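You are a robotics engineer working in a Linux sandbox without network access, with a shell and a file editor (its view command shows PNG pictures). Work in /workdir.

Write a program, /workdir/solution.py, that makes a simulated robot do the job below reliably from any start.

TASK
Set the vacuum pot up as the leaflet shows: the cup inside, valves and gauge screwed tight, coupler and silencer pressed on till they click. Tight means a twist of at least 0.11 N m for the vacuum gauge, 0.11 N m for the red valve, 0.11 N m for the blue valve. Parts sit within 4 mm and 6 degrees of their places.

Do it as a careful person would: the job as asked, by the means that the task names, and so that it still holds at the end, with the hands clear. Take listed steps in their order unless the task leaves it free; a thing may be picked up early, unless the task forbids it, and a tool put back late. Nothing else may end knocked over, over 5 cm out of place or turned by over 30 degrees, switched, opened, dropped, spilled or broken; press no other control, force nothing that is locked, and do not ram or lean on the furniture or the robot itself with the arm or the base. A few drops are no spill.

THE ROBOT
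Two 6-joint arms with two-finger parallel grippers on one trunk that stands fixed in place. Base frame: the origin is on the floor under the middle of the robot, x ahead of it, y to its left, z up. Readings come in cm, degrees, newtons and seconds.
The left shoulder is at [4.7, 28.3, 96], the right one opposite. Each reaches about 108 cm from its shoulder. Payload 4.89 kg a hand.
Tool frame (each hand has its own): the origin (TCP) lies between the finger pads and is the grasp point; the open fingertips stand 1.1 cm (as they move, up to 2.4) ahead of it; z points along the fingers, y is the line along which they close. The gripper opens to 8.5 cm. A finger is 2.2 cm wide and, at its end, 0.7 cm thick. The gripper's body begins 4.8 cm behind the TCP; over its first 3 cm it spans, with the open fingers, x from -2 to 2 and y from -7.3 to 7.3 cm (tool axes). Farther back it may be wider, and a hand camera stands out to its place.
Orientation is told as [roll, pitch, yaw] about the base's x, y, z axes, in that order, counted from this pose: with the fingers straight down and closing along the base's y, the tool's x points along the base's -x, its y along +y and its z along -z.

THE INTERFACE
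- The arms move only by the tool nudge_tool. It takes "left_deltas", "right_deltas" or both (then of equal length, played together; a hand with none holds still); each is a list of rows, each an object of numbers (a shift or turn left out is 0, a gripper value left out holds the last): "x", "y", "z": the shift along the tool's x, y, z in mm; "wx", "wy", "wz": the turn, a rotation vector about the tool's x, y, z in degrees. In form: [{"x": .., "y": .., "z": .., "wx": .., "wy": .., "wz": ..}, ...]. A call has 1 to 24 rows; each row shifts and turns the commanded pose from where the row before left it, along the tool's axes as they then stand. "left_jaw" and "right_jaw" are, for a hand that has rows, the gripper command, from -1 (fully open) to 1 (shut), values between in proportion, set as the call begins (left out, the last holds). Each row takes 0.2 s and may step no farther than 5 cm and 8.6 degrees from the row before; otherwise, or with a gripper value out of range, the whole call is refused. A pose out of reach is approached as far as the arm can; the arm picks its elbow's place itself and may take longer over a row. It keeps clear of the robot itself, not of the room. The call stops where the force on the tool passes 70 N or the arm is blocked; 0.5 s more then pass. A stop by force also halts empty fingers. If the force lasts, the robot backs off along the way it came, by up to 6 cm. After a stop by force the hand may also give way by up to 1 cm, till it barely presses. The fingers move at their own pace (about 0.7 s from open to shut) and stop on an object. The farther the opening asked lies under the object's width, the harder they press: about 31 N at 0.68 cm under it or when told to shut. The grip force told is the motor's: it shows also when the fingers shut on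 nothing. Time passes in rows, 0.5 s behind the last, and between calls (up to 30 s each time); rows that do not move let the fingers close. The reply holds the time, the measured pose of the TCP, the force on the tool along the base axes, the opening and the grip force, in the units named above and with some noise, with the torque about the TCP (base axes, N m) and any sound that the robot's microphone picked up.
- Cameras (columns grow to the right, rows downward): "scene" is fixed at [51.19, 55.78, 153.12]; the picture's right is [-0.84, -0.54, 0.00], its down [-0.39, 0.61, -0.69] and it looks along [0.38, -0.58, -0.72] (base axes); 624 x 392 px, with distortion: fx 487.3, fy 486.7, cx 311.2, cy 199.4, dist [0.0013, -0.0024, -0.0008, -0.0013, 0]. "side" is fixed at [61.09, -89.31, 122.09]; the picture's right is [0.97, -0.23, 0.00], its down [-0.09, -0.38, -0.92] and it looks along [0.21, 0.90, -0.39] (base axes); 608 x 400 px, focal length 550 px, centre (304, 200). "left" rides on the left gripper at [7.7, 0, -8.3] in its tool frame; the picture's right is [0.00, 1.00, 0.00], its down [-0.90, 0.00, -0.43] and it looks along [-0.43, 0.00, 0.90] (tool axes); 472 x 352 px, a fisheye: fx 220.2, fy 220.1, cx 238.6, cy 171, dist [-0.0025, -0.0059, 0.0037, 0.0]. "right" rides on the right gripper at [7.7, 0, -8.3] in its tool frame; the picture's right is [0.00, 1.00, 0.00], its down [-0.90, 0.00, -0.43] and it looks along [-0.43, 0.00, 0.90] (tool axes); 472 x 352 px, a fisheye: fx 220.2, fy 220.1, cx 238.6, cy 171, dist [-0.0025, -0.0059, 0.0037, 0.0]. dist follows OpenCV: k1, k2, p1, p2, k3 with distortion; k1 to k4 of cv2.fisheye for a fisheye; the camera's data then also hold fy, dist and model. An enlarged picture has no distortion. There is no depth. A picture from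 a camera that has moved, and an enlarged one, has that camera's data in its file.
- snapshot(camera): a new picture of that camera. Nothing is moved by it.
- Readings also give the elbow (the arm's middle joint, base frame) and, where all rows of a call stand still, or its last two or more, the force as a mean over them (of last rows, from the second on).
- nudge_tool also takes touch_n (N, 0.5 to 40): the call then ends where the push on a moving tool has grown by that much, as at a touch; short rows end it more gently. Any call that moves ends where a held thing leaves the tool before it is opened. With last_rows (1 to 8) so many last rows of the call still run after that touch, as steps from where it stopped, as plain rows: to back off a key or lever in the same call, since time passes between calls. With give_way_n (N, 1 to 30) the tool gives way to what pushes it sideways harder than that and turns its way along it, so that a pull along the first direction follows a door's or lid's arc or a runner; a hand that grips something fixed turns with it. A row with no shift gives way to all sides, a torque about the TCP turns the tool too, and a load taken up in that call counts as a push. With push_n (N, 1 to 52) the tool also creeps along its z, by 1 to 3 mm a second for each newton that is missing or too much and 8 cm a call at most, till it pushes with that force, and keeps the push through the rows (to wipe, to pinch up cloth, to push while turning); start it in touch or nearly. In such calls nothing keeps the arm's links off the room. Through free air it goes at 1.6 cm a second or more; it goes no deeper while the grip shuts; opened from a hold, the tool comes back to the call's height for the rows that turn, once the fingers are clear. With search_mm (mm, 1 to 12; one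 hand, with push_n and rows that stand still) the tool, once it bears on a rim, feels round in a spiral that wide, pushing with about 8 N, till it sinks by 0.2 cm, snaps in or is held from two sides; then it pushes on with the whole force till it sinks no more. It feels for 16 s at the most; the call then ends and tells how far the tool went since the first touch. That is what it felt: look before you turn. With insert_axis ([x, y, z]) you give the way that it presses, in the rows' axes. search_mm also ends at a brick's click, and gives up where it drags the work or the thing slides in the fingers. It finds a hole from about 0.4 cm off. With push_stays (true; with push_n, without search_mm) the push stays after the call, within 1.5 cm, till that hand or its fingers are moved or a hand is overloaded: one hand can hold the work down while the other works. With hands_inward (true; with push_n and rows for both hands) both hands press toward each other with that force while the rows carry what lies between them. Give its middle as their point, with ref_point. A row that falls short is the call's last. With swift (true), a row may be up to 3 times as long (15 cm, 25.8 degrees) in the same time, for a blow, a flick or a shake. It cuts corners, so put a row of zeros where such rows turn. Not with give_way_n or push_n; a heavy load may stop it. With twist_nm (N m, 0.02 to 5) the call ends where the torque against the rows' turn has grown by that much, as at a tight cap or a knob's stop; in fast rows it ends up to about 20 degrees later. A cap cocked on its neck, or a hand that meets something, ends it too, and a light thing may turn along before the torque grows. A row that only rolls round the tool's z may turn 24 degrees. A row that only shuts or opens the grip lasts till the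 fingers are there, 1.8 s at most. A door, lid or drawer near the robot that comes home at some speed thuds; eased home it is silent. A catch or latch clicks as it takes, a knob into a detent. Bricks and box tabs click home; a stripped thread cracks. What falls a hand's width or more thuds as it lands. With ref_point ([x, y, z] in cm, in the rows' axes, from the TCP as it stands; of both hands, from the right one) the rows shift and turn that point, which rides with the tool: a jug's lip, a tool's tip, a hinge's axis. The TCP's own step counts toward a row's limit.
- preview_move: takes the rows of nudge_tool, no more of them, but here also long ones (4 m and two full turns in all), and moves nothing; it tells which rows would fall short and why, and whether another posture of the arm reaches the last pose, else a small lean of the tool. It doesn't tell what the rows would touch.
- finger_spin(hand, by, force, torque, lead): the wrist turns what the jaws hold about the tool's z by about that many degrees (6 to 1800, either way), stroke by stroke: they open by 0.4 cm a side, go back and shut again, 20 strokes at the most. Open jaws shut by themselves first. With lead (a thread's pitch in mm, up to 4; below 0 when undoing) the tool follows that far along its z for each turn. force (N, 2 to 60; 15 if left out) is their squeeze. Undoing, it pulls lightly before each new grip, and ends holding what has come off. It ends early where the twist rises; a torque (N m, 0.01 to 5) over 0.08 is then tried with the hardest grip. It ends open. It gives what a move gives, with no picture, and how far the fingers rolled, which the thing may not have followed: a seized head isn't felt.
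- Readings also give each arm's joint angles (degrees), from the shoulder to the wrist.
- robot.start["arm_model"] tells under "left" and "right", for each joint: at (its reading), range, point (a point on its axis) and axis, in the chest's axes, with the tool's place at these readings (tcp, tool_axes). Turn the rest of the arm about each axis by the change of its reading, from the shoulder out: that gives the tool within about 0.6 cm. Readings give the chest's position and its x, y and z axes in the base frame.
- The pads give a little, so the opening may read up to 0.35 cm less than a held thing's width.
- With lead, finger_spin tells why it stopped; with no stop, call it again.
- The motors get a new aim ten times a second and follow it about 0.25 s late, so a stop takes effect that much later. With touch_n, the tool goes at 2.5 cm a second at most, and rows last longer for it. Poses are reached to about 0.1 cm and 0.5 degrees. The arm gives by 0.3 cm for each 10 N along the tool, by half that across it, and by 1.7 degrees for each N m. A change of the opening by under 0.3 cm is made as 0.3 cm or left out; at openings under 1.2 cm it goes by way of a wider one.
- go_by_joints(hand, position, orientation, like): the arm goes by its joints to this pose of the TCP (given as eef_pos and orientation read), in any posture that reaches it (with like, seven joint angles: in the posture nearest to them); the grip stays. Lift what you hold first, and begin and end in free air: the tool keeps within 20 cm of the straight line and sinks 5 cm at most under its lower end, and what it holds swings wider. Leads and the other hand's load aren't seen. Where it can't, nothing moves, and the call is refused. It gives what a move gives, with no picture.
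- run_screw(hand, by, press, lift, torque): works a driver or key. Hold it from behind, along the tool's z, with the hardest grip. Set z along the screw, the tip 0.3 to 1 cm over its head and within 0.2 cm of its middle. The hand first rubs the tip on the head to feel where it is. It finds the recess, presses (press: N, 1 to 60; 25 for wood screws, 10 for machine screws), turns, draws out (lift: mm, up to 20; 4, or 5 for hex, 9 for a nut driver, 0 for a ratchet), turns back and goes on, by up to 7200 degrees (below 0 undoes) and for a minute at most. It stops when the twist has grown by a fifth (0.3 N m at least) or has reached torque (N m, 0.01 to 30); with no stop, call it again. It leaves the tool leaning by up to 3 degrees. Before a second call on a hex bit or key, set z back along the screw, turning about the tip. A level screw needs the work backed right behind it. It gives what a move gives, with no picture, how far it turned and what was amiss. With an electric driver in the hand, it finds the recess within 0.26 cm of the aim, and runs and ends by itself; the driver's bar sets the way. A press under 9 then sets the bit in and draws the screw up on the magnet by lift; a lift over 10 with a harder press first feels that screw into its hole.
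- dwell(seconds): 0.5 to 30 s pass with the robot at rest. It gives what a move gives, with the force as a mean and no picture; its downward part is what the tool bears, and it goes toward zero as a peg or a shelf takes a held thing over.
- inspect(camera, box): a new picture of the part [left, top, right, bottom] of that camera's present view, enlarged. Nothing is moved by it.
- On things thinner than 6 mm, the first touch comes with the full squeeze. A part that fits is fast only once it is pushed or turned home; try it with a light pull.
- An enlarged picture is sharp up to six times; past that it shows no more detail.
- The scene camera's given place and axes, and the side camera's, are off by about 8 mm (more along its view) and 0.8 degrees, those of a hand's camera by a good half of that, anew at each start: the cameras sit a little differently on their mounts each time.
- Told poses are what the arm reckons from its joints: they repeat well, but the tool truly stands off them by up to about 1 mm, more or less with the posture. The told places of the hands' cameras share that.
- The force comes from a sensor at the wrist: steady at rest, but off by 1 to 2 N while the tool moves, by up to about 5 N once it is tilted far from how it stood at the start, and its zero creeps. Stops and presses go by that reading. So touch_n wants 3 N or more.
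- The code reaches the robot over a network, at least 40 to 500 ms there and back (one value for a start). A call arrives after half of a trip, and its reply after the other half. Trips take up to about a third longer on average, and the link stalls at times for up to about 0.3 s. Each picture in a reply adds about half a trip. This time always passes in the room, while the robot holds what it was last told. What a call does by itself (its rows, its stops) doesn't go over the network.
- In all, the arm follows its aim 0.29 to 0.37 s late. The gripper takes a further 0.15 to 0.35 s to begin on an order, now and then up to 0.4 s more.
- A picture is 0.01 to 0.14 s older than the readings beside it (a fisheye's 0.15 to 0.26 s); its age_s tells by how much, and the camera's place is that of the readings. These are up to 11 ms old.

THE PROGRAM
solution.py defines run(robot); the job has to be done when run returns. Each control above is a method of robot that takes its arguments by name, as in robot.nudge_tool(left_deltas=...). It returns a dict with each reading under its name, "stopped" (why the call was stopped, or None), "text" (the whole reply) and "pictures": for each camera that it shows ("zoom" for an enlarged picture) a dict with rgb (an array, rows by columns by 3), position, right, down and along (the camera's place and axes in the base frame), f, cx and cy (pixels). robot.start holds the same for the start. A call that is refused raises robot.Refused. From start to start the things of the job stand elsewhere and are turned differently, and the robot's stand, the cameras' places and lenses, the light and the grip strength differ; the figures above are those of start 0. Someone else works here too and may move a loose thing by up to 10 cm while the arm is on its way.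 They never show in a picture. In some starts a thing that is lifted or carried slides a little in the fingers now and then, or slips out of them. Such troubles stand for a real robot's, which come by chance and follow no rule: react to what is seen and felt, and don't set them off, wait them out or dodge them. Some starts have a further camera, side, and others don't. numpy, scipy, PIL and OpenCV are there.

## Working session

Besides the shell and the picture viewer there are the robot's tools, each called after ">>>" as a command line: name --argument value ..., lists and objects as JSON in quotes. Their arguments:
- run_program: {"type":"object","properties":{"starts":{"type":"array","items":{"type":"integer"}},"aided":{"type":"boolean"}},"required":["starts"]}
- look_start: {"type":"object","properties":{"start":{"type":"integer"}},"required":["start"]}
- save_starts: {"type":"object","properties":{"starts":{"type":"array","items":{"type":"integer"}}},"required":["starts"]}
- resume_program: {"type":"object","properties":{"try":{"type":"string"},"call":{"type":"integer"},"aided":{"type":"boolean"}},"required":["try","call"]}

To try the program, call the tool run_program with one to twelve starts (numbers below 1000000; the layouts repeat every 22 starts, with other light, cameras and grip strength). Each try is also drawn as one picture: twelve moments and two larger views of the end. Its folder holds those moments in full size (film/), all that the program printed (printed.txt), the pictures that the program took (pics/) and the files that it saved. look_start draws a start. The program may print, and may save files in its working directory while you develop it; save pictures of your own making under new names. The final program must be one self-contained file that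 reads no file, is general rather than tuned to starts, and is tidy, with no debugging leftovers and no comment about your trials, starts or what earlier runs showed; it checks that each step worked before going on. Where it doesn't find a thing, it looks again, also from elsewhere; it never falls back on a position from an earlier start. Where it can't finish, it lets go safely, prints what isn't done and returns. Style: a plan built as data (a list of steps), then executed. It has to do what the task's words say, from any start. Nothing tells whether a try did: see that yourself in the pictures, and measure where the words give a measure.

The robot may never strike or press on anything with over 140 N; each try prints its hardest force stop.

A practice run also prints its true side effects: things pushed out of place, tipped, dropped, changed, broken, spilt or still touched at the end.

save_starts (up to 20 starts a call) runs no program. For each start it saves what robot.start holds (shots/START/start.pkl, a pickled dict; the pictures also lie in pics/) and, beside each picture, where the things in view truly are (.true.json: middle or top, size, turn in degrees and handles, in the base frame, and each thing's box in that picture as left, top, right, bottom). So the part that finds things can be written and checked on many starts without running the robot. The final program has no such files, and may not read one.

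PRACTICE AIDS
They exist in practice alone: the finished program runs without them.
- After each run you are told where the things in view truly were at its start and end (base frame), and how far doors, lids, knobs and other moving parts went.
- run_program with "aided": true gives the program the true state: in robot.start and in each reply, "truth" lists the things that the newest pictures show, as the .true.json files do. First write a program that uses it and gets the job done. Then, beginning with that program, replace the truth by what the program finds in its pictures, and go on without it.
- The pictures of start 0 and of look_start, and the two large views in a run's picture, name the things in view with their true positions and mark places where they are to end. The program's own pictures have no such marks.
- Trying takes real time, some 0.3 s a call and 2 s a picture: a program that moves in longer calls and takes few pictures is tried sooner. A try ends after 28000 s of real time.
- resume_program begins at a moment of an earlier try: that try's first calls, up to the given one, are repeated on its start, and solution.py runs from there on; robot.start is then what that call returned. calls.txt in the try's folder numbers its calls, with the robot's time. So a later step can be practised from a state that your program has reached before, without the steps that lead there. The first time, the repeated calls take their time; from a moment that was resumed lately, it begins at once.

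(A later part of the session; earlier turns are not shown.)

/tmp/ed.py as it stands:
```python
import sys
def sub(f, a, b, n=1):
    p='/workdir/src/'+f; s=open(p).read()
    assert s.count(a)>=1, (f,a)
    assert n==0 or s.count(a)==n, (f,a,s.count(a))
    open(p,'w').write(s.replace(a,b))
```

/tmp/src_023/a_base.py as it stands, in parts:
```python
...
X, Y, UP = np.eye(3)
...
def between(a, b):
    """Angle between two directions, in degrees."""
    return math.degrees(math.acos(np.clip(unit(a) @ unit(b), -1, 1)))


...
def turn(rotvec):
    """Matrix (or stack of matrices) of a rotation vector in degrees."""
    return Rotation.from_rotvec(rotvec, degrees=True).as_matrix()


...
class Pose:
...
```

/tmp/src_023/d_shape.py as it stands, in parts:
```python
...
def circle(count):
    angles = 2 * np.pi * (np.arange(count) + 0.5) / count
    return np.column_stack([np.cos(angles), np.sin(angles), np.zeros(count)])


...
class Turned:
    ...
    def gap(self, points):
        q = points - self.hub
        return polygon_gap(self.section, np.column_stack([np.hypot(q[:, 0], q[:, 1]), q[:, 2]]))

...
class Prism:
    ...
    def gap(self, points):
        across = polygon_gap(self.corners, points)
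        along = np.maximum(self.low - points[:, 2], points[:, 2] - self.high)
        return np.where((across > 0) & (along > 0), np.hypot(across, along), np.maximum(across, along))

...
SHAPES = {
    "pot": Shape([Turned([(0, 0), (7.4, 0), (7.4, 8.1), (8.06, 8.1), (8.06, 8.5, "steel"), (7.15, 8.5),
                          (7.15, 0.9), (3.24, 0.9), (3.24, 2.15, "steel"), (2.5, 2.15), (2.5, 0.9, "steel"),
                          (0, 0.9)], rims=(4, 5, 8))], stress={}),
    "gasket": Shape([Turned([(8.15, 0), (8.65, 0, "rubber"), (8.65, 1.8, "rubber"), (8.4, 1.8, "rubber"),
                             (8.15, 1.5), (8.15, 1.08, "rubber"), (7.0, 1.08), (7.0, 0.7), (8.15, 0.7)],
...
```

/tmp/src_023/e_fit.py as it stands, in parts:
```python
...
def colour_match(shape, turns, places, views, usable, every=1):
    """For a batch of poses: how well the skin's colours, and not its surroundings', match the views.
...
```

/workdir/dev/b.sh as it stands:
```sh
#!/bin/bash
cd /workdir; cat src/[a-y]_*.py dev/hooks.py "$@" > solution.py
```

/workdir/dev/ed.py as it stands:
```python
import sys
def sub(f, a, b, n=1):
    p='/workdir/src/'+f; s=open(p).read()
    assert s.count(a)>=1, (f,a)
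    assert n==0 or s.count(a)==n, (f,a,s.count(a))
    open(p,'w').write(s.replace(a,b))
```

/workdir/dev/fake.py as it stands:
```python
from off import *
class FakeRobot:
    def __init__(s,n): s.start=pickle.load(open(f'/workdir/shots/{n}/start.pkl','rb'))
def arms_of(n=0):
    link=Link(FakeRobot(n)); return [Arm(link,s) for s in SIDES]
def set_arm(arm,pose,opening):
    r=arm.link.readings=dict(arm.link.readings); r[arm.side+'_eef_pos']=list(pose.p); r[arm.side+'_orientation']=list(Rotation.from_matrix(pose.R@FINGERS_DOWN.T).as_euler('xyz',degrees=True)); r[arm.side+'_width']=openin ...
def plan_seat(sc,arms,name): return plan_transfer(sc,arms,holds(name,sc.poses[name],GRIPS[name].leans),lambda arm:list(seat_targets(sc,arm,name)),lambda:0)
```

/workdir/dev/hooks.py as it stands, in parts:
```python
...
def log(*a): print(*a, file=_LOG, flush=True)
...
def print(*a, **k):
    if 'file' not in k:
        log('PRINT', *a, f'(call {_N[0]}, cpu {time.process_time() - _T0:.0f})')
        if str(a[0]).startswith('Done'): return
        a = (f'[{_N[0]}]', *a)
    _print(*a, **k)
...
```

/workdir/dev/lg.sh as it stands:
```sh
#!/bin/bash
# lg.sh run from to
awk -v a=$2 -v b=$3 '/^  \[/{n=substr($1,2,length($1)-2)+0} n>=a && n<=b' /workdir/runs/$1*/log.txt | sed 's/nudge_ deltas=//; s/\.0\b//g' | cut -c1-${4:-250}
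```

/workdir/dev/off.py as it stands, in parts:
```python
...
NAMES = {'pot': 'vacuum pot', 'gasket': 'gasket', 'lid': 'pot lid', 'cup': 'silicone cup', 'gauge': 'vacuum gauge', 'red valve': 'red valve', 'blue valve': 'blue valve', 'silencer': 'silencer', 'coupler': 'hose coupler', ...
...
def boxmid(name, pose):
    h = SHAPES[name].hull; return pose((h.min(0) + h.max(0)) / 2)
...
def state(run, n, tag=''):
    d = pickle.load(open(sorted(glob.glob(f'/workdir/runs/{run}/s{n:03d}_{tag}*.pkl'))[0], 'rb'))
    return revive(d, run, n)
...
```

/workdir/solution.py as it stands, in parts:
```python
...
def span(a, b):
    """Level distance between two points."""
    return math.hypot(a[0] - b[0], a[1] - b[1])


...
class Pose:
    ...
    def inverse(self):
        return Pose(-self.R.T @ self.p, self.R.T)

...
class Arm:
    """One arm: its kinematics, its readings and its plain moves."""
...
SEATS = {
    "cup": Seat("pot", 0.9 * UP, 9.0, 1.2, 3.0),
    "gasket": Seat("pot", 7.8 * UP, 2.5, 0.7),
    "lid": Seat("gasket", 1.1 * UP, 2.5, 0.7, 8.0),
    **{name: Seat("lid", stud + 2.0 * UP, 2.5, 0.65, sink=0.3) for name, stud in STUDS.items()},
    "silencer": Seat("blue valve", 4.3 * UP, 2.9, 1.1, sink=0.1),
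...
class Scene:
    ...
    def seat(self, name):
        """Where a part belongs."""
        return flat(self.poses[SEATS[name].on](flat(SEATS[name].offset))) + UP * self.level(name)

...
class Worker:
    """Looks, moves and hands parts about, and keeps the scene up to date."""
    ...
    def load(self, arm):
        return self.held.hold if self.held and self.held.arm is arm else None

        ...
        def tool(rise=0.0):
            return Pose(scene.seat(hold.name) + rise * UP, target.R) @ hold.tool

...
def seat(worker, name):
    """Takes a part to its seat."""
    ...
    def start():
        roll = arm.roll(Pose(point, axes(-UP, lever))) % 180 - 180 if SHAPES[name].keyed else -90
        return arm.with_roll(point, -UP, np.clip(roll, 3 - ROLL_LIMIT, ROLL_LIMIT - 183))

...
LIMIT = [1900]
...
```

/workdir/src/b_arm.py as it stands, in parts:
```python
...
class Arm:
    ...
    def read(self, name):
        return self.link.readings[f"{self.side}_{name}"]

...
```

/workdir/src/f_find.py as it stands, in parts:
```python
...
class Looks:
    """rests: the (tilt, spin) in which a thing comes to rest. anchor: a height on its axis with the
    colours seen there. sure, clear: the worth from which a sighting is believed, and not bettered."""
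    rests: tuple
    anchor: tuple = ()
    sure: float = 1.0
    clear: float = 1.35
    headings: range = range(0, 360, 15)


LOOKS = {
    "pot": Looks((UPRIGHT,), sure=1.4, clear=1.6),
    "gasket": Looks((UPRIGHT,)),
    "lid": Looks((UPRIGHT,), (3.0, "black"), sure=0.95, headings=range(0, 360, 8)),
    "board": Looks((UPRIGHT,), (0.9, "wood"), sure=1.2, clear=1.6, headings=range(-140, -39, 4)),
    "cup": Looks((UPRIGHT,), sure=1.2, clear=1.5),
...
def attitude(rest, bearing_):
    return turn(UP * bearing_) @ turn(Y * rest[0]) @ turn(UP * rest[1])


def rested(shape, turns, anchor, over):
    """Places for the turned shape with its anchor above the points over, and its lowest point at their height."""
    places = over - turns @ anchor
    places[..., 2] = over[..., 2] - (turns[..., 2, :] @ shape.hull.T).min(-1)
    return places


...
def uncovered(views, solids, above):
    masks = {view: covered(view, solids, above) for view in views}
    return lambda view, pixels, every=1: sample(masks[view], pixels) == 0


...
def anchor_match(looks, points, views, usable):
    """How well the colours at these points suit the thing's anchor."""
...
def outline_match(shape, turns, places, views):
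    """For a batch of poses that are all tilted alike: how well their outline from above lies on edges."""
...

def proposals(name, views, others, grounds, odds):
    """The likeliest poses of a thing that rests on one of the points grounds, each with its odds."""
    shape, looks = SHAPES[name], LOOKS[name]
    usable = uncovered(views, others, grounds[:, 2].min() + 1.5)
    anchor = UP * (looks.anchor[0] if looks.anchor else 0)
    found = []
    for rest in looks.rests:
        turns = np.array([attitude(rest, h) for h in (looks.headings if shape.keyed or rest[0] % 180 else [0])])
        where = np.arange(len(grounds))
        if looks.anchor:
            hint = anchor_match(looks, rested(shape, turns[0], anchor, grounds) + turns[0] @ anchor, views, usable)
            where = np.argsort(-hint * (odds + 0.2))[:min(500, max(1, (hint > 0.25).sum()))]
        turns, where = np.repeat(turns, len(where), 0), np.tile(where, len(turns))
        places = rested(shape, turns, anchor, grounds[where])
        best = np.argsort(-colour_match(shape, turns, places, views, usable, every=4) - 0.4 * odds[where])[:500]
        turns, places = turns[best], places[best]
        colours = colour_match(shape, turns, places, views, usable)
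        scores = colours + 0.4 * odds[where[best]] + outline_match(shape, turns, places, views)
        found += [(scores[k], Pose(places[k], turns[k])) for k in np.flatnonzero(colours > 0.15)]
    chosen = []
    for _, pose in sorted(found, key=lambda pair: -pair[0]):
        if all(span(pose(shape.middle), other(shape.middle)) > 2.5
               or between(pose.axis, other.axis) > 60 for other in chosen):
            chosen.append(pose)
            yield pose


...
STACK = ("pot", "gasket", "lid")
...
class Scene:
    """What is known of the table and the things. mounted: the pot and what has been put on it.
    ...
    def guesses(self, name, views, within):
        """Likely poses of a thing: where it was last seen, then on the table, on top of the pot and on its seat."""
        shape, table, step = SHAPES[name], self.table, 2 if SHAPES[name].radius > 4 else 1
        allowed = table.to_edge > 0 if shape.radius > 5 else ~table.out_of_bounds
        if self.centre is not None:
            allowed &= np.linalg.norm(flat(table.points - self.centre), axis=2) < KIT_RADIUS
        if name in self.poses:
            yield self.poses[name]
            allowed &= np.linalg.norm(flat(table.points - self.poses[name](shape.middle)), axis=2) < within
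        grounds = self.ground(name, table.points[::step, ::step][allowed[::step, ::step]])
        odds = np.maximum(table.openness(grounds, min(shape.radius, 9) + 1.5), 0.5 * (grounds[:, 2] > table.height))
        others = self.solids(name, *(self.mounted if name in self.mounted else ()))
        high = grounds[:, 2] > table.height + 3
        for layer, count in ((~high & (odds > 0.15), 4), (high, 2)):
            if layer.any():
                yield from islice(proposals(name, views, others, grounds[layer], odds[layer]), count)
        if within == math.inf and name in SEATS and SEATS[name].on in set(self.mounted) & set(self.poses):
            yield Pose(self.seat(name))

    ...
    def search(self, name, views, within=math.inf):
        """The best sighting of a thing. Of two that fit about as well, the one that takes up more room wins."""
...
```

```bash
cd /workdir; cat > dev/x.py <<'E'
import glob,re,math
for r in sorted(glob.glob('/workdir/runs/019*')+glob.glob('/workdir/runs/02[13]*')):
    L=open(r+'/log.txt').read().split('\n'); name=None
    for i,l in enumerate(L):
        if l.startswith('PLAN'): name=' '.join(l.split()[1:3])
        if l.startswith('  [') and 'left the tool' in l:
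            j=i
            while not ('jaw=' in L[j] and L[j].startswith('  [')): j-=1
            seq=[x for x in L[j:i+1] if x.startswith('  [')]
            P=[[float(v) for v in re.search(r'\] .*?\[(.*?)\]',x)[1].split(',')] for x in seq]
            T=[float(x.split()[1]) for x in seq]
            nxt=[x[:95] for x in L[i:] if x.startswith('SEARCH '+name.split()[0])][:1]
            print(r[-11:],l.split()[0],name,'calls',len(seq),'dt %.0f'%(T[-1]-T[0]),'dist %.0f'%sum(math.dist(a,b) for a,b in zip(P,P[1:])),'at',P[-1],re.search(r'(left|right)=\d+',l)[0],re.search(r'row \d+',l)[0],nxt)
E
python dev/x.py
```

```text
/019_start1 [239] red valve calls 1 dt 0 dist 0 at [83.09, 29.11, 91.12] left=1 row 1 []
/019_start1 [419] blue valve calls 1 dt 0 dist 0 at [86.62, 36.28, 91.12] left=1 row 1 []
/019_start4 [181] lid right calls 4 dt 5 dist 14 at [85.83, -33.06, 92.7] right=17 row 5 ['SEARCH lid [ 86.26 -33.37  75.8 ] t0 ERR [ 0.16 -0.07  0.  ] dt0 0.62+0.94 0s']
/019_start4 [218] lid right calls 3 dt 3 dist 3 at [85.69, -33.2, 80.93] right=5 row 5 ['SEARCH lid [ 86.33 -33.39  75.79] t0 ERR [ 0.23 -0.09 -0.01] dt0 0.64+0.91 1s']
/021_start3 [89] gasket left calls 3 dt 3 dist 2 at [77.74, 31.84, 78.96] left=5 row 5 ['SEARCH gasket [83.4  26.1  74.82] t0 ERR [ 0.1  -0.2  -0.08] dt0 0.82+0.84 1s']
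/021_start5 [381] silencer left calls 4 dt 7 dist 27 at [76.72, -2.55, 93.07] left=24 row 15 ['SEARCH silencer NONE 0.00+0.00 2s']
/021_start6 [153] blue valve calls 3 dt 3 dist 3 at [68.62, 19.32, 79.34] left=5 row 5 ['SEARCH blue valve [68.35 19.82 74.97] t90 ERR [ 0.15 -0.08 -0.03] dt0 0.64+0.77 1s']
/021_start8 [172] blue valve calls 4 dt 5 dist 14 at [72.86, -3.39, 91.32] left=24 row 5 ['SEARCH blue valve [69.76 -5.23 74.98] t90 ERR [ 0.06 -0.03 -0.02] dt-0 0.65+0.81 6s']
/021_start8 [398] silencer right calls 4 dt 6 dist 6 at [82.17, -21.39, 79.46] right=24 row 11 ['SEARCH silencer [ 81.55 -21.62  74.72] t98 ERR [ 0.25 -0.02 -0.08] dt-0 0.70+0.89 1s']
/021_start8 [795] silencer right calls 4 dt 4 dist 11 at [86.39, -19.6, 78.84] right=5 row 5 ['SEARCH silencer [ 83.26 -25.51  74.76] t98 ERR [ 0.16 -0.01 -0.04] dt0 0.81+0.95 3s']
023_start14 [62] cup left calls 4 dt 5 dist 12 at [76.54, 18.42, 84.77] left=24 row 6 ['SEARCH cup [74.89 21.7  77.  ] t0 ERR [-0.01 -0.   -0.  ] dt0 0.98+0.91 3s']
023_start14 [112] cup left calls 5 dt 14 dist 35 at [90.23, -0.42, 86.5] left=17 row 9 ['SEARCH cup NONE 0.00+0.00 3s']
```

```bash
cd /workdir; cat > dev/drop.py <<'E'

# ---- development only: drop each part once on its way to the seat, to exercise the recovery
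LIMIT[0] = 3300
DROP = {}
_W = [None]
_init = Worker.__init__
def _init2(self, robot):
    _init(self, robot); _W[0] = self
    rng = np.random.default_rng(int(abs(robot.start['left_eef_pos'][1] * robot.start['right_eef_pos'][2]) * 100) + SALT)
    for name, ds in CHOICES.items(): DROP[name] = float(rng.choice(ds))
    log('DROPS', DROP)
Worker.__init__ = _init2
_play = Arm.play
def _play2(arm, poses, opening=None, **options):
    w = _W[0]; hold = w.load(arm)
    if hold and hold.name in DROP and SEATS[hold.name].on in w.scene.mounted and span(w.held.target.p, w.scene.seat(hold.name)) < 1:
        for k, pose in enumerate(poses):
            there = pose @ hold.tool.inverse()
            if span(there.p, w.scene.seat(hold.name)) < DROP[hold.name]:
                r = _play(arm, poses[:k + 1], **options)
                if r['stopped']: return r
                log('DROP', hold.name, there.p, 'seat', w.scene.seat(hold.name)); del DROP[hold.name]
                _play(arm, [arm.aim] * 3, opening=min(hold.width + 1.5, 8.5)); r = _play(arm, [arm.aim], opening=hold.width + 1.2)
                return dict(r, stopped='test drop')
    return _play(arm, poses, opening, **options)
Arm.play = _play2
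E
cat > /tmp/exp.py <<'E'
SALT = 0
CHOICES = {'gasket': [7, 11, 14], 'lid': [7, 11, 14], 'red valve': [1, 4, 8], 'gauge': [1, 4, 8], 'silencer': [1, 4, 8], 'coupler': [1, 4, 8]}
E
dev/b.sh /tmp/exp.py dev/drop.py; python -c "import ast;ast.parse(open('solution.py').read())"; sleep 420; cut -d' ' -f1 /tmp/t14_1.txt | sort | uniq -c; grep 'DEAD\|neigh' /tmp/t14_1.txt; pgrep -f t14
```

```text
     24 aside
     71 direct
7031
```

```bash
pkill -f t14.py
```

```text
(no output)
```

>>> run_program --starts '[17,18,19,0]' --aided true

```text
start 17: the program ran to its end; ended at 1431 s after 637 calls; force stops 0; side effects: none; picture: runs/024_start17/film.png
truly, at the start (base frame, cm): vacuum pot middle [83.1, 7.9, 78.2], turned -176.0 degrees; silicone cup middle [62.1, 25.0, 77.0], turned 177.0 degrees; gasket middle [82.0, 38.2, 74.9], turned -59.0 degrees; pot lid middle [83.0, -13.3, 75.8], turned -115.0 degrees; red valve middle [60.5, -2.5, 75.0], turned -175.0 degrees; blue valve middle [67.3, -20.4, 75.0], turned -175.0 degrees; vacuum gauge middle [64.2, 5.8, 77.6], turned 66.0 degrees; hose coupler middle [72.5, 10.4, 75.0], turned 144.0 degrees; silencer middle [70.8, 21.9, 74.8], turned -110.0 degrees; thumb nut middle [77.5, 72.0, 85.3], turned -90.0 degrees; fittings board middle [65.3, 3.0, 74.9], turned -90.0 degrees; clogged roller middle [77.5, 72.0, 80.7], turned -90.0 degrees
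truly, at the end (base frame, cm): vacuum pot middle [83.1, 7.9, 78.2], turned -176.0 degrees; silicone cup middle [83.2, 7.8, 77.9], turned 175.0 degrees; gasket middle [83.1, 8.0, 82.7], turned -2.0 degrees; pot lid middle [79.9, -7.0, 80.4], turned -39.0 degrees; red valve middle [60.5, -2.5, 75.0], turned -175.0 degrees; blue valve middle [67.3, -20.4, 75.0], turned -175.0 degrees; vacuum gauge middle [64.2, 5.8, 77.6], turned 66.0 degrees; hose coupler middle [72.5, 10.4, 75.0], turned 144.0 degrees; silencer middle [70.8, 21.9, 74.8], turned -110.0 degrees; thumb nut middle [77.5, 72.0, 85.3], turned -90.0 degrees; clogged roller middle [77.5, 72.0, 80.7], turned -90.0 degrees
[91] Trouble with the gasket on the rim: the gasket slipped out of the fingers.
[168] Trouble with the gasket on the rim: the gasket is not to be seen.
[253] Trouble with the lid in the gasket: the lid slipped out of the fingers.
[330] Trouble with the lid in the gasket: the lid is not to be seen.
[406] Trouble with the lid in the gasket: the lid is not to be seen.
[482] Trouble with the lid in the gasket: the lid is not to be seen.
[559] Trouble with the lid in the gasket: the lid is not to be seen.
[635] Trouble with the lid in the gasket: the lid is not to be seen.
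[637] NOT DONE: the lid in the gasket.
[637] NOT DONE: the pot within reach.
[637] NOT DONE: the blue valve tight on the blue stud.
[637] NOT DONE: the red valve tight on the red stud.
[637] NOT DONE: the gauge tight on the black stud.
[637] NOT DONE: the silencer clicked onto the blue valve.
[637] NOT DONE: the coupler clicked onto the red valve.
[637] END cpu 739

start 18: the program ran to its end; ended at 2227 s after 827 calls; force stops 0; side effects: none; picture: runs/024_start18/film.png
truly, at the start (base frame, cm): vacuum pot middle [87.9, -3.0, 78.2], turned -83.0 degrees; silicone cup middle [69.5, 17.7, 77.0], turned 2.0 degrees; gasket middle [87.1, 19.4, 74.9], turned 179.0 degrees; pot lid middle [87.7, -26.1, 75.8], turned -77.0 degrees; red valve middle [65.7, -33.5, 75.0], turned 87.0 degrees; blue valve middle [72.8, -30.4, 75.0], turned -132.0 degrees; vacuum gauge middle [66.6, -3.5, 77.6], turned -179.0 degrees; hose coupler middle [74.7, -16.7, 75.2], turned 6.0 degrees; silencer middle [71.4, -7.6, 75.7], turned -174.0 degrees; fittings board middle [69.0, -7.8, 74.9], turned -84.0 degrees
truly, at the end (base frame, cm): vacuum pot middle [80.9, 10.8, 78.2], turned -84.0 degrees; silicone cup middle [81.0, 10.7, 77.9], turned 1.0 degrees; gasket middle [80.8, 10.9, 82.7], turned 178.0 degrees; pot lid middle [80.7, 10.8, 84.7], turned -21.0 degrees; red valve middle [83.4, 7.5, 87.3], turned -136.0 degrees; blue valve middle [76.5, 9.9, 87.3], turned 45.0 degrees; vacuum gauge middle [82.4, 15.0, 87.3], turned 176.0 degrees; hose coupler middle [83.6, 7.3, 91.1], turned -125.0 degrees; silencer middle [76.3, 10.1, 90.6], turned 163.0 degrees; thumb nut middle [82.5, 57.0, 85.3], turned -90.0 degrees; clogged roller middle [82.5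, 57.0, 80.7], turned -90.0 degrees; scrap tray middle [75.0, 69.0, 75.6], turned -90.0 degrees
[92] Trouble with the gasket on the rim: the gasket slipped out of the fingers.
[150] Trouble with the gasket on the rim: the gasket has slid too far in the fingers.
[151] While letting go: the gasket slipped out of the fingers.
[239] Trouble with the lid in the gasket: the lid slipped out of the fingers.
[331] Trouble with the red valve tight on the red stud: the red valve slipped out of the fingers.
[473] Trouble with the gauge tight on the black stud: the gauge slipped out of the fingers.
[670] Trouble with the coupler clicked onto the red valve: the coupler slipped out of the fingers.
[711] Trouble with the silencer clicked onto the blue valve: the silencer slipped out of the fingers.
[827] END cpu 596

start 19: the program ran to its end; ended at 1830 s after 821 calls; force stops 0; side effects: vp red on the floor; picture: runs/024_start19/film.png
truly, at the start (base frame, cm): vacuum pot middle [90.6, 3.0, 78.2], turned 69.0 degrees; silicone cup middle [71.1, 21.8, 77.0], turned -18.0 degrees; gasket middle [89.5, 29.2, 74.9], turned -117.0 degrees; pot lid middle [89.5, -20.3, 75.8], turned -153.0 degrees; red valve middle [62.7, -13.1, 75.0], turned -143.0 degrees; blue valve middle [72.2, -16.8, 75.4], turned -83.0 degrees; vacuum gauge middle [70.1, 8.7, 77.6], turned 46.0 degrees; hose coupler middle [64.6, -2.5, 75.0], turned 179.0 degrees; silencer middle [74.2, -26.4, 74.8], turned 149.0 degrees; fittings board middle [71.5, -1.1, 74.9], turned -94.0 degrees
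truly, at the end (base frame, cm): vacuum pot middle [84.6, 16.8, 78.2], turned 67.0 degrees; silicone cup middle [84.6, 16.7, 77.9], turned -35.0 degrees; gasket middle [84.5, 16.8, 82.7], turned 171.0 degrees; pot lid middle [84.4, 16.8, 84.7], turned -47.0 degrees; red valve middle [-18.6, 52.8, 1.0], turned 176.0 degrees; blue valve middle [80.0, 18.4, 87.3], turned -160.0 degrees; vacuum gauge middle [87.7, 19.8, 87.3], turned 49.0 degrees; hose coupler middle [64.6, -2.5, 75.0], turned 179.0 degrees; silencer middle [74.2, -26.4, 74.8], turned 149.0 degrees; thumb nut middle [82.5, 67.0, 85.3], turned -90.0 degrees; clogged roller middle [82.5, 67.0, 80.7], turned -90.0 degrees
[91] Trouble with the gasket on the rim: the gasket slipped out of the fingers.
[161] Trouble with the lid in the gasket: the lid slipped out of the fingers.
[251] Trouble with the red valve tight on the red stud: the red valve slipped out of the fingers.
[375] Trouble with the gauge tight on the black stud: the gauge slipped out of the fingers.
[463] Trouble with the red valve tight on the red stud: the red valve is not where it was.
[619] Trouble with the red valve tight on the red stud: the red valve is not to be seen.
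[666] Trouble with the red valve tight on the red stud: the red valve is not where it was.
[742] Trouble with the red valve tight on the red stud: the red valve is not to be seen.
[819] Trouble with the red valve tight on the red stud: the red valve is not to be seen.
[821] NOT DONE: the red valve tight on the red stud.
[821] NOT DONE: the silencer clicked onto the blue valve.
[821] NOT DONE: the coupler clicked onto the red valve.
[821] END cpu 676

start 0: the program ran to its end; ended at 2591 s after 1045 calls; force stops 0; side effects: none; picture: runs/024_start0/film.png
truly, at the start (base frame, cm): vacuum pot middle [94.4, -8.1, 78.2], turned 49.0 degrees; silicone cup middle [72.9, 21.2, 77.0], turned 102.0 degrees; gasket middle [88.6, 19.0, 74.9], turned -84.0 degrees; pot lid middle [94.1, -31.5, 75.8], turned 5.0 degrees; red valve middle [70.5, -6.1, 75.2], turned -161.0 degrees; blue valve middle [71.0, 10.8, 75.0], turned 170.0 degrees; vacuum gauge middle [76.9, 2.4, 77.6], turned -69.0 degrees; hose coupler middle [75.3, -29.8, 75.0], turned -14.0 degrees; silencer middle [78.1, -31.6, 74.8], turned -57.0 degrees; fittings board middle [75.3, -12.0, 74.9], turned -90.0 degrees
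truly, at the end (base frame, cm): vacuum pot middle [86.8, -15.5, 78.2], turned 48.0 degrees; silicone cup middle [86.9, -15.5, 77.9], turned 101.0 degrees; gasket middle [86.7, -15.6, 82.7], turned -136.0 degrees; pot lid middle [86.7, -15.7, 84.7], turned -16.0 degrees; red valve middle [90.1, -18.9, 87.3], turned 106.0 degrees; blue valve middle [82.4, -16.5, 87.3], turned 162.0 degrees; vacuum gauge middle [88.0, -11.4, 87.3], turned -67.0 degrees; hose coupler middle [89.8, -18.9, 91.1], turned -134.0 degrees; silencer middle [82.3, -16.7, 90.6], turned -4.0 degrees; thumb nut middle [87.5, 57.0, 85.3], turned -90.0 degrees
[93] Trouble with the gasket on the rim: the gasket slipped out of the fingers.
[219] Trouble with the lid in the gasket: the lid slipped out of the fingers.
[309] Trouble with the red valve tight on the red stud: the red valve slipped out of the fingers.
[452] Trouble with the gauge tight on the black stud: the gauge slipped out of the fingers.
[519] Trouble with the red valve tight on the red stud: the red valve slipped out of the fingers.
[793] Trouble with the coupler clicked onto the red valve: the coupler slipped out of the fingers.
[831] Trouble with the silencer clicked onto the blue valve: the silencer slipped out of the fingers.
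[861] Trouble with the coupler clicked onto the red valve: the coupler is not where it was.
[931] Trouble with the silencer clicked onto the blue valve: the silencer slipped out of the fingers.
[1045] END cpu 739
```

```bash
cd /workdir; for s in 17 18 19 0; do echo == $s; python - <<E
L=[l for l in open('runs/024_start$s/log.txt').read().split('\n') if not l.startswith('  [')]
for i,l in enumerate(L):
    if l.startswith('DROP '):
        name=l[5:l.index('[')].strip()
        print(l[:80], '=>', [x[7+len(name):110] for x in L[i:] if x.startswith('SEARCH '+name)][:1])
    if l.startswith(('ADJUST','TABLE')): print(l)
E
done
```

```text
== 17
TABLE 73.97
ADJUST [-0.29 -0.06  0.57  0.76 -0.1  -0.15] [-0.45  0.02  0.19 -0.06  0.04  0.02] 2s
DROP gasket [82.75 13.69 87.26] seat [83.02  7.88 81.77] => [' NONE 0.00+0.00 9s']
DROP lid [81.06 -2.61 88.37] seat [82.9   7.88 82.87] => [' NONE 0.00+0.00 11s']
== 18
TABLE 73.95
ADJUST [ 0.55 -0.86 -0.68 -0.5  -0.03  0.03] [ 0.47  0.   -0.45 -0.14 -0.38 -0.45] 2s
DROP gasket [87.42  8.23 84.26] seat [87.82 -2.99 81.75] => [' NONE 0.00+0.00 14s']
DROP lid [ 85.95 -13.45  88.35] seat [87.87 -3.03 82.85] => [' [ 84.95 -19.62  75.76] t0 ERR [ 0.05  0.08 -0.04] dt0 0.64+0.91 5s']
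DROP red valve [83.97  7.74 90.35] seat [83.97  7.74 84.85] => [' [84.06  7.85 86.77] t0 ERR [ 0.36 -0.05 -0.83] dt0 0.56+0.68 7s']
DROP gauge [82.18 15.03 90.35] seat [82.18 15.03 84.85] => [' [82.47 14.92 86.79] t0 ERR [ 0.27 -0.18 -0.81] dt0 0.77+0.60 1s']
DROP coupler [83.62  7.26 94.75] seat [83.62  7.26 88.85] => [' NONE 0.00+0.00 10s']
DROP silencer [76.33  2.39 93.67] seat [76.41 10.09 88.85] => [' [73.72 -9.78 74.75] t98 ERR [ 0.02 -0.08 -0.05] dt-0 0.70+0.93 2s']
== 19
TABLE 73.96
ADJUST [-0.03  0.17  0.59  0.15  0.26 -0.2 ] [-0.52  0.09  1.29 -0.41  0.18 -0.08] 2s
DROP gasket [90.27 11.79 87.26] seat [90.67  3.05 81.76] => [' [90.    9.77 81.63] t44 ERR [-0.1   0.47  0.83] dt-2 0.59+0.56 12s']
DROP lid [87.96 -9.41 88.36] seat [90.44  3.1  82.86] => [' [ 87.11 -12.68  75.82] t0 ERR [0.01 0.02 0.02] dt0 0.64+0.92 3s']
DROP red valve [85.49  9.32 90.12] seat [86.21 12.88 84.86] => [' NONE 0.00+0.00 16s']
DROP gauge [86.81 17.07 90.36] seat [87.68 19.77 84.86] => [' [87.01 17.13 86.87] t0 ERR [0.11 0.03 0.07] dt0 0.72+0.84 1s']
== 0
TABLE 73.98
ADJUST [-0.5  -0.14  0.68  0.38  0.17 -0.17] [ 0.27 -0.38  0.42  0.23 -0.1   0.34] 2s
DROP gasket [92.64  0.02 87.27] seat [94.39 -8.12 81.78] => [' NONE 0.00+0.00 15s']
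DROP lid [ 92.61 -18.73  88.38] seat [94.43 -8.14 82.88] => [' [ 90.86 -25.25  75.78] t0 ERR [-0.04 -0.05 -0.02] dt0 0.60+0.91 5s']
DROP red valve [ 87.93 -11.43  91.11] seat [ 89.92 -18.76  84.88] => [' [87.5   0.67 75.02] t90 ERR [ 0.   -0.03  0.02] dt0 0.59+0.84 5s']
DROP gauge [87.13 -9.06 87.38] seat [ 87.88 -11.34  84.88] => [' [87.19 -9.12 86.89] t0 ERR [ 0.09 -0.02  0.09] dt0 0.74+0.87 1s']
DROP coupler [ 89.84 -19.    94.78] seat [ 89.84 -19.    88.88] => [' [103.62 -16.57  74.37] t52 ERR [ 13.82   2.43 -16.83] dt52 0.38+0.75 12s']
DROP silencer [ 81.43 -23.89  93.83] seat [ 82.36 -16.74  88.88] => [' [ 74.76 -29.93  74.78] t98 ERR [ 0.06 -0.03 -0.02] dt-0 0.82+0.92 2s']
```

View /workdir/runs/024_start17/film.png

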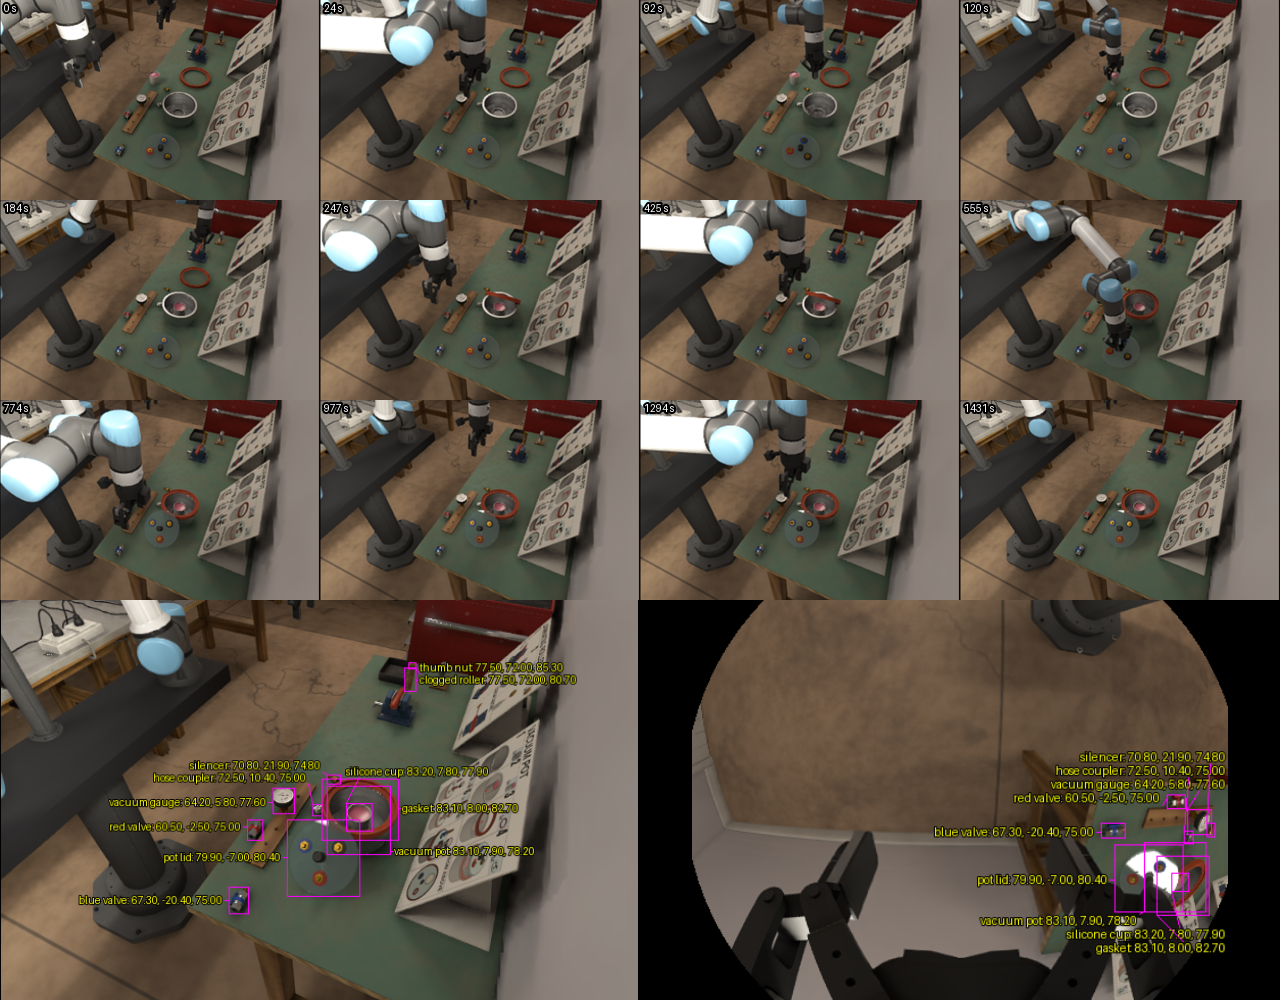

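```bash
cd /workdir; grep -v '^  \[' runs/024_start18/log.txt | grep -i 'gasket' | sed -n '6,22p' | cut -c1-210; dev/lg.sh 024_start18 142 151 200 | grep '^  \['; echo; dev/lg.sh 024_start0 510 519 230;  dev/lg.sh 024_start0 920 931 230
```

```text
CONFIRM gasket [86.98 19.43 74.85] t0 ERR [-0.12  0.03 -0.05] dt0 v084
DROP gasket [87.42  8.23 84.26] seat [87.82 -2.99 81.75]
TROUBLE the gasket slipped out of the fingers @ check_load<move<travel<insert<<genexpr><seat
PRINT Trouble with the gasket on the rim: the gasket slipped out of the fingers. (call 92, cpu 71)
SEARCH gasket NONE 0.00+0.00 14s
SEARCH gasket [86.82  4.82 80.84] t40 ERR [-0.38  0.02  0.54] dt-1 0.68+0.72 14s
PLAN gasket left cost 2.10 chord 1.5 w 1.7 open 2.9 tilt 50/12 roll -61/-81 slack 4.1/6.4 room 0.50/0.66 [-6.93  3.68  2.59] to [87.87 -2.95 81.75] 4s
EXAMINE gasket [87.11  4.83 80.36] t41 ERR [-0.09  0.03  0.06] dt0 0.73+0.85 moved 0.56 v137 v139
PLAN gasket left cost 2.03 chord 1.5 w 1.7 open 2.9 tilt 31/12 roll -78/-91 slack 13.0/5.4 room 0.50/0.66 [-7.37  2.69  2.59] to [87.83 -2.96 81.75] 4s
CONFIRM gasket [87.12  4.82 80.36] t41 ERR [-0.08  0.02  0.06] dt0 v142
INHAND True before gasket [87.84 -2.98 85.39] t1 ERR [0.44 1.22 1.19] dt-4 | after gasket [87.32 -4.24 84.97] t1 ERR [-0.08 -0.04  0.77] dt-4 v150
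TROUBLE the gasket has slid too far in the fingers @ insert<<genexpr><seat<run<run<<module>
PRINT Trouble with the gasket on the rim: the gasket has slid too far in the fingers. (call 150, cpu 161)
TROUBLE the gasket slipped out of the fingers @ check_load<move<travel<set_down<let_go<recover
PRINT While letting go: the gasket slipped out of the fingers. (call 151, cpu 161)
SEARCH gasket NONE 0.00+0.00 8s
SEARCH gasket [88.04  2.79 81.38] t48 ERR [-0.06 -0.01  0.38] dt0 0.67+0.84 4s
  [143] 382.1 L nudge_ left=3 [79.4, 9.06, 81.46] [-21.1, 23.9, 63.6] F [-0.3, 1.1, 0.3] M [-0.12, -0.03, -0.03] w 2.88 0 | 
  [144] 384.8 L nudge_ left=8 touch_n=5 [79.79, 7.97, 79.28] [-21.1, 23.9, 63.1] F [0.1, 1.6, 0.5] M [-0.16, 0.03, -0.06] w 2.88 0 | 
  [145] 386.6 L nudge_ left=1 jaw=1 [79.8, 7.96, 79.3] [-21.2, 23.8, 63] F [0.4, 0.6, 0.8] M [-0.1, -0.02, -0.11] w 1.81 40.6 | 
  [146] 388.1 L nudge_ left=2 [79.79, 7.97, 79.29] [-21.1, 23.8, 62.9] F [0, 1.6, 0.3] M [-0.16, 0.01, -0.1] w 1.81 40.2 | 
  [147] 390.1 L nudge_ left=5 [79.79, 7.91, 81.85] [-21, 23.8, 63] F [-0.3, 1.1, -0.9] M [-0.1, 0.02, -0.05] w 1.81 40.6 | 
  [148] 393.8 L nudge_ left=13 [80.41, -0.39, 86.97] [-0.9, -12.4, 67.5] F [-1.2, 0.3, 2] M [0.06, -0.26, 0.08] w 1.68 41 | 
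  [151] 399.3 L nudge_ left=13 [80.27, 9.16, 80.78] [-20.2, 23.3, 63.5] F [0.7, 1.1, -0.2] M [-0.14, 0.08, -0.09] w 0 33 | stopped in row 12 (left hand): the held thing left the tool; the commanded po

  [510] 1296.8 R nudge_ right=12 [71.07, 10.85, 85.03] [0, -14.5, -13] F [-0.9, -0.6, 0.5] M [0.08, -0.11, 0.04] w 8.5 0.1 | 
EXAMINE red valve [74.88 10.16 75.09] t90 ERR [ 0.08 -0.04  0.09] dt0 0.59+0.79 moved 0.13 v509 v511
PLAN red valve right cost 0.88 chord 1.4 w 2.8 open 4 tilt 45/45 roll -8/84 slack 21.1/6.1 room 0.57/1.54 [-0.18 -1.6   3.58] to [ 90.   -18.85  84.88] 3s
  [512] 1304.4 R nudge_ right=1 jaw=0.05 [71.05, 10.86, 85.03] [0, -14.5, -13] F [-0.8, -0.2, 0.8] M [0.04, -0.09, 0.02] w 4.1 0 | 
  [513] 1307.3 R nudge_ right=10 [71.84, 8.04, 79.52] [-0.1, -45.1, 37.4] F [-0.1, 0.1, 1.8] M [-0.1, 0.15, 0.07] w 4.1 0 | 
CONFIRM red valve [74.88 10.16 75.01] t90 ERR [ 0.08 -0.04  0.01] dt0 v514
  [515] 1310.5 R nudge_ right=3 [72.69, 8.61, 78.39] [-0.1, -45.1, 37.3] F [-0.3, -0.3, 1.7] M [-0.06, 0.12, 0.08] w 4.1 0.1 | 
  [516] 1313 R nudge_ right=8 touch_n=5 [74.12, 9.62, 76.66] [-0.1, -45.5, 37.4] F [-0.1, -0.2, 1.7] M [-0.05, 0.14, 0.07] w 4.1 0.1 | 
  [517] 1314.8 R nudge_ right=1 jaw=1 [74.11, 9.61, 76.66] [0.6, -45.6, 36.8] F [-0.6, 0.2, 2.4] M [-0.11, 0.18, 0.05] w 2.85 30.7 | 
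  [518] 1316 R nudge_ right=2 [74.11, 9.61, 76.66] [0.6, -45.6, 36.8] F [-0.7, 0.3, 1.6] M [-0.07, 0.09, 0.01] w 2.85 31.1 | 
  [519] 1317.9 R nudge_ right=5 [74.12, 9.63, 79.17] [0.6, -45.6, 36.9] F [0, 0.1, 1.1] M [-0.07, 0.11, 0.04] w 0 20.7 | stopped in row 5 (right hand): the held thing left the tool; the commanded pose is now the measured one
TROUBLE the red valve slipped out of the fingers @ check_load<move<pick<seat<run<run
PRINT Trouble with the red valve tight on the red stud: the red valve slipped out of the fingers. (call 519, cpu 441)
  [920] 2294 R nudge_ right=24 [84.23, -33.62, 80.51] [-0.1, 23.2, -112.6] F [-0.1, 0.5, 0.6] M [-0.13, 0.05, 0.04] w 2.92 0 | 
  [921] 2295.3 R nudge_ right=2 [84.21, -33.56, 80.52] [-0.1, 23.2, -112.5] F [0.2, 0.6, 0.7] M [-0.13, 0.08, 0.05] w 2.92 0 | 
CONFIRM silencer [ 84.91 -31.91  74.78] t98 ERR [ 0.01 -0.01 -0.02] dt-0 v922
  [923] 2297.7 R nudge_ right=3 [84.44, -33.05, 79.09] [0.1, 22.5, -112.4] F [0.3, 0.7, 1.3] M [-0.16, 0.11, 0.05] w 2.92 0.2 | 
  [924] 2300.2 R nudge_ right=8 touch_n=5 [84.8, -32.19, 76.81] [0.1, 22.5, -111.9] F [0, 0.7, 1] M [-0.16, 0.07, 0.04] w 2.92 0.2 | 
  [925] 2301.6 R nudge_ right=1 jaw=1 [84.79, -32.19, 76.82] [0.1, 22.5, -111.9] F [0.5, 0.6, 1.2] M [-0.14, 0.16, 0.07] w 1.79 30.6 | 
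  [926] 2303 R nudge_ right=2 [84.79, -32.19, 76.82] [0.1, 22.5, -111.9] F [0.4, 0.2, 1.1] M [-0.09, 0.11, 0.06] w 1.79 30.7 | 
  [927] 2304.9 R nudge_ right=5 [84.78, -32.2, 79.35] [0.1, 22.5, -111.9] F [0.3, 0.9, -0.1] M [-0.16, 0.09, 0.02] w 1.79 30.5 | 
  [928] 2311.1 R nudge_ right=24 [82.08, -30.55, 96.48] [-0.1, 15, 18.2] F [0.2, -0.1, -1.1] M [0, 0.1, 0.02] w 1.79 31 | 
  [929] 2313.2 R nudge_ right=6 [81.22, -23.86, 96.54] [-0.9, -30.2, 17.2] F [-0.4, -0.3, 0.6] M [0, 0.07, 0.04] w 1.79 30.8 | 
DROP silencer [ 81.43 -23.89  93.83] seat [ 82.36 -16.74  88.88]
  [930] 2315.3 R nudge_ right=3 jaw=0.24 [81.23, -23.86, 96.52] [-0.9, -30.2, 17.2] F [-0.5, -0.7, 0.9] M [0.07, 0.05, 0.05] w 3.28 0.1 | heard: thud, thud
  [931] 2317 R nudge_ right=1 jaw=0.31 [81.23, -23.86, 96.52] [-0.9, -30.2, 17.2] F [-0.2, -0.1, 1.1] M [-0.02, 0.11, 0.02] w 3 0 | 
TROUBLE the silencer slipped out of the fingers @ check_load<move<travel<insert<<genexpr><seat
PRINT Trouble with the silencer clicked onto the blue valve: the silencer slipped out of the fingers. (call 931, cpu 652)
```

```bash
cd /workdir/dev; cat > x.py <<'E'
from ed import sub
s=open('/workdir/src/f_find.py').read()
a=s.index('def proposals('); b=s.index('    chosen = []\n')
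s=s[:a]+'''def lying(name, grounds, odds):
    """For each rest of a thing, on the points grounds: its turns, its places, the axes to turn it about, the odds."""
    shape, looks = SHAPES[name], LOOKS[name]
    for rest in looks.rests:
        R = attitude(rest, 0)
        pivots = np.tile(UP, (len(grounds), 1)) if shape.keyed or rest[0] % 180 else None
        yield np.tile(R, (len(grounds), 1, 1)), rested(shape, R, looks.anchor_point, grounds), pivots, odds


def leaning(name, pot, solids):
    """The same for a gasket or lid that lies aslant on the pot, or leans against it."""
    shape, ups = SHAPES[name], np.arange(0, 12, 0.2)
    steps = np.arange(0, 30, 0.1)
    inside = gap(pot.p + steps[:, None, None] * X + ups[:, None] * UP, solids) < 0.05
    ridge = (inside * ups).max(1)
    underside = np.vstack([r * circle(90) for r in ((7.0, 7.8, 8.6) if name == "gasket" else np.linspace(1, 8, 12))])
    section = []
    for tilt, away in product(range(-60, 75, 4), np.arange(0.5, 18, 0.6)):
        points = underside @ turn(Y * tilt).T
        lifts = np.interp(np.hypot(points[:, 0] + away, points[:, 1]), steps, ridge) - points[:, 2]
        touching = points[lifts > lifts.max() - 0.7, 0]
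        if touching.min() < 1 and touching.max() > -1 and abs(tilt) > 3:
            section.append(Pose([away, 0, lifts.max() - 0.2], turn(Y * tilt)))
    poses = [Pose(pot.p, turn(UP * swing)) @ pose for swing in range(0, 360, 4) for pose in section]
    turns, places = np.array([pose.R for pose in poses]), np.array([pose.p for pose in poses])
    yield turns, places, turns[..., 2] if shape.keyed else None, np.zeros(len(poses))


def proposals(name, views, usable, layouts):
    """The likeliest poses of a thing among those of the layouts."""
    shape, looks = SHAPES[name], LOOKS[name]
    found = []
    for turns, places, pivots, odds in layouts:
        anchors, where = places + turns @ looks.anchor_point, np.arange(len(places))
        if looks.anchor:
            hint = anchor_match(looks, anchors, views, usable)
            where = np.argsort(-hint * (odds + 0.2))[:min(500, max(1, (hint > 0.25).sum()))]
        turns = turns[where]
        if pivots is not None:
            turns = np.concatenate([turn(pivots[where] * spin) @ turns for spin in looks.headings])
            where = np.tile(where, len(looks.headings))
        places = anchors[where] - turns @ looks.anchor_point
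        best = np.argsort(-colour_match(shape, turns, places, views, usable, every=4) - 0.4 * odds[where])[:500]
        turns, places = turns[best], places[best]
        colours = colour_match(shape, turns, places, views, usable)
        scores = colours + 0.4 * odds[where[best]] + outline_match(shape, turns, places, views)
        found += [(scores[k], Pose(places[k], turns[k])) for k in np.flatnonzero(colours > 0.15)]
'''+s[b:]
open('/workdir/src/f_find.py','w').write(s)
sub('f_find.py','''    headings: range = range(0, 360, 15)
''','''    headings: range = range(0, 360, 15)

    @property
    def anchor_point(self):
        return UP * (self.anchor[0] if self.anchor else 0)
''')
sub('f_find.py','''                yield from islice(proposals(name, views, others, grounds[layer], odds[layer]), count)
''','''                usable = uncovered(views, others, grounds[layer, 2].min() + 1.5)
                yield from islice(proposals(name, views, usable, lying(name, grounds[layer], odds[layer])), count)
        if name in STACK and name not in self.mounted and self.centre is not None:
            layouts = leaning(name, self.poses["pot"], [(SHAPES[each], self.poses[each]) for each in self.mounted])
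            yield from islice(proposals(name, views, uncovered(views, [], 0), layouts), 3)
''')
sub('f_find.py','then on the table, on top of the pot and on its seat.','on the table, on or against the pot, on its seat.')
E
python x.py; cat > t16.py <<'E'
from off import *
name=sys.argv[1]
for a in sys.argv[2:]:
  run,lo,hi=a.split(':')
  for f in sorted(glob.glob(f'/workdir/runs/{run}/s*_update.pkl')):
    n=int(f.split('/')[-1][1:].split('_')[0])
    if not int(lo)<=n<=int(hi): continue
    d=state(run,n,'update'); sc=d['scene']; t=d['truth'][NAMES[name]]; sc.poses.pop(name,None); sc.centre=sc.poses['pot'].p-8*X; t0=time.time()
    R=Scene.refit; G=[]
    def rf(s,name,g,vs,**k):
        r=R(s,name,g,vs,**k); G.append('%.1f/%.1f:%.2f+%.2f'%(np.linalg.norm(boxmid(name,g)-t['centre']),np.linalg.norm(boxmid(name,r.pose)-t['centre']),r.colour,r.outline)); return r
    Scene.refit=rf; s=sc.search(name,d['V']); Scene.refit=R
    print(run,n,t['centre'],t['tilt'],'->',s.pose and ((boxmid(name,s.pose)-t['centre']).round(1),round(between(s.pose.axis,UP))),'%.2f'%s.worth,'%.0fs'%(time.time()-t0),*G,flush=True)
E
export OMP_NUM_THREADS=1; (python t16.py gasket 024_start17:92:190 024_start18:92:190 > /tmp/d1.txt 2>&1 & python t16.py lid 024_start17:260:315 > /tmp/d2.txt 2>&1;  python t16.py gasket 024_start19:92:115 024_start0:92:150 >> /tmp/d2.txt 2>&1; wait); cat /tmp/d1.txt /tmp/d2.txt
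```

```text
024_start17 111 [82.7, 13.6, 81.1] 49 -> (array([ 0. , -0.1,  0.1]), 50) 1.56 8s 2.3/2.1:0.39+0.25 3.5/3.8:0.21+0.31 0.4/0.1:0.64+0.93
024_start17 130 [82.7, 13.6, 81.1] 49 -> (array([-0.1, -0. ,  0.2]), 49) 1.55 7s 11.0/11.1:0.28+0.35 7.7/7.5:0.27+0.26 9.7/9.9:0.17+0.12 2.7/0.2:0.69+0.86
024_start17 149 [82.7, 13.6, 81.1] 49 -> (array([-0. , -0.1,  0. ]), 50) 1.60 8s 8.9/8.1:0.26+0.25 2.3/0.5:0.64+0.67 3.5/3.3:0.27+0.22 0.4/0.1:0.69+0.90
024_start17 168 [82.7, 13.6, 81.1] 49 -> (array([ 0. , -0.1,  0.1]), 50) 1.58 6s 2.3/2.2:0.41+0.28 3.5/3.6:0.25+0.31 0.4/0.1:0.65+0.93
024_start17 187 [82.7, 13.6, 81.1] 49 -> (array([-0.1, -0.1,  0.1]), 49) 1.56 6s 11.0/10.8:0.23+0.26 7.7/7.4:0.30+0.20 9.7/9.9:0.17+0.13 2.7/0.2:0.67+0.89
024_start18 112 [87.2, 4.8, 80.3] 41 -> (array([-0.1,  0. ,  0.2]), 41) 1.55 8s 5.7/5.7:0.46+0.47 3.1/2.1:0.60+0.42 4.1/3.7:0.29+0.27 0.2/0.2:0.71+0.84
024_start18 131 [87.2, 4.8, 80.3] 41 -> (array([-0.4,  0. ,  0.5]), 40) 1.40 8s 6.1/6.2:0.51+0.33 7.4/6.8:0.45+0.35 8.0/7.6:0.38+0.38 3.8/3.5:0.56+0.37 3.2/0.7:0.68+0.72
024_start18 172 [88.1, 2.8, 81.0] 48 -> (array([-0.1, -0. ,  0.2]), 48) 1.54 12s 9.4/8.9:0.25+0.27 7.4/7.5:0.34+0.26 11.1/9.7:0.25+0.32 8.0/7.4:0.25+0.24 2.6/1.3:0.48+0.44 4.6/4.2:0.25+0.25 0.3/0.2:0.66+0.88
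024_start17 273 [79.9, -7.0, 80.4] 39 -> (array([ 0. , -0.1, -0.1]), 39) 1.52 11s 4.7/4.2:0.27+0.28 0.4/0.1:0.65+0.87
024_start17 292 [79.9, -7.0, 80.4] 39 -> (array([ 0. , -0.1, -0.1]), 39) 1.52 11s 8.4/8.3:0.13+0.15 8.9/8.8:0.17+0.17 0.5/0.1:0.67+0.85
024_start17 311 [79.9, -7.0, 80.4] 39 -> (array([-0., -0.,  0.]), 39) 1.53 6s 0.5/0.1:0.66+0.87
024_start19 111 [90.1, 9.3, 80.8] 46 -> (array([-0. ,  0. ,  0.2]), 46) 1.56 8s 6.8/6.8:0.39+0.19 7.1/7.1:0.15+0.08 2.7/1.0:0.59+0.56 3.6/3.2:0.33+0.25 0.4/0.2:0.70+0.87
024_start0 113 [93.3, -2.2, 81.0] 48 -> (array([-0., -0.,  0.]), 47) 1.46 11s 10.8/10.1:0.27+0.22 7.0/6.8:0.42+0.23 2.7/1.7:0.54+0.40 3.9/4.2:0.23+0.27 0.4/0.1:0.66+0.80
024_start0 132 [93.3, -2.2, 81.0] 48 -> (array([-0. , -0.1,  0. ]), 48) 1.53 11s 7.8/7.7:0.38+0.25 11.8/11.6:0.22+0.29 14.4/13.7:0.26+0.24 8.8/8.7:0.24+0.12 3.5/2.8:0.51+0.43 3.8/3.9:0.46+0.32 0.2/0.1:0.71+0.83
```

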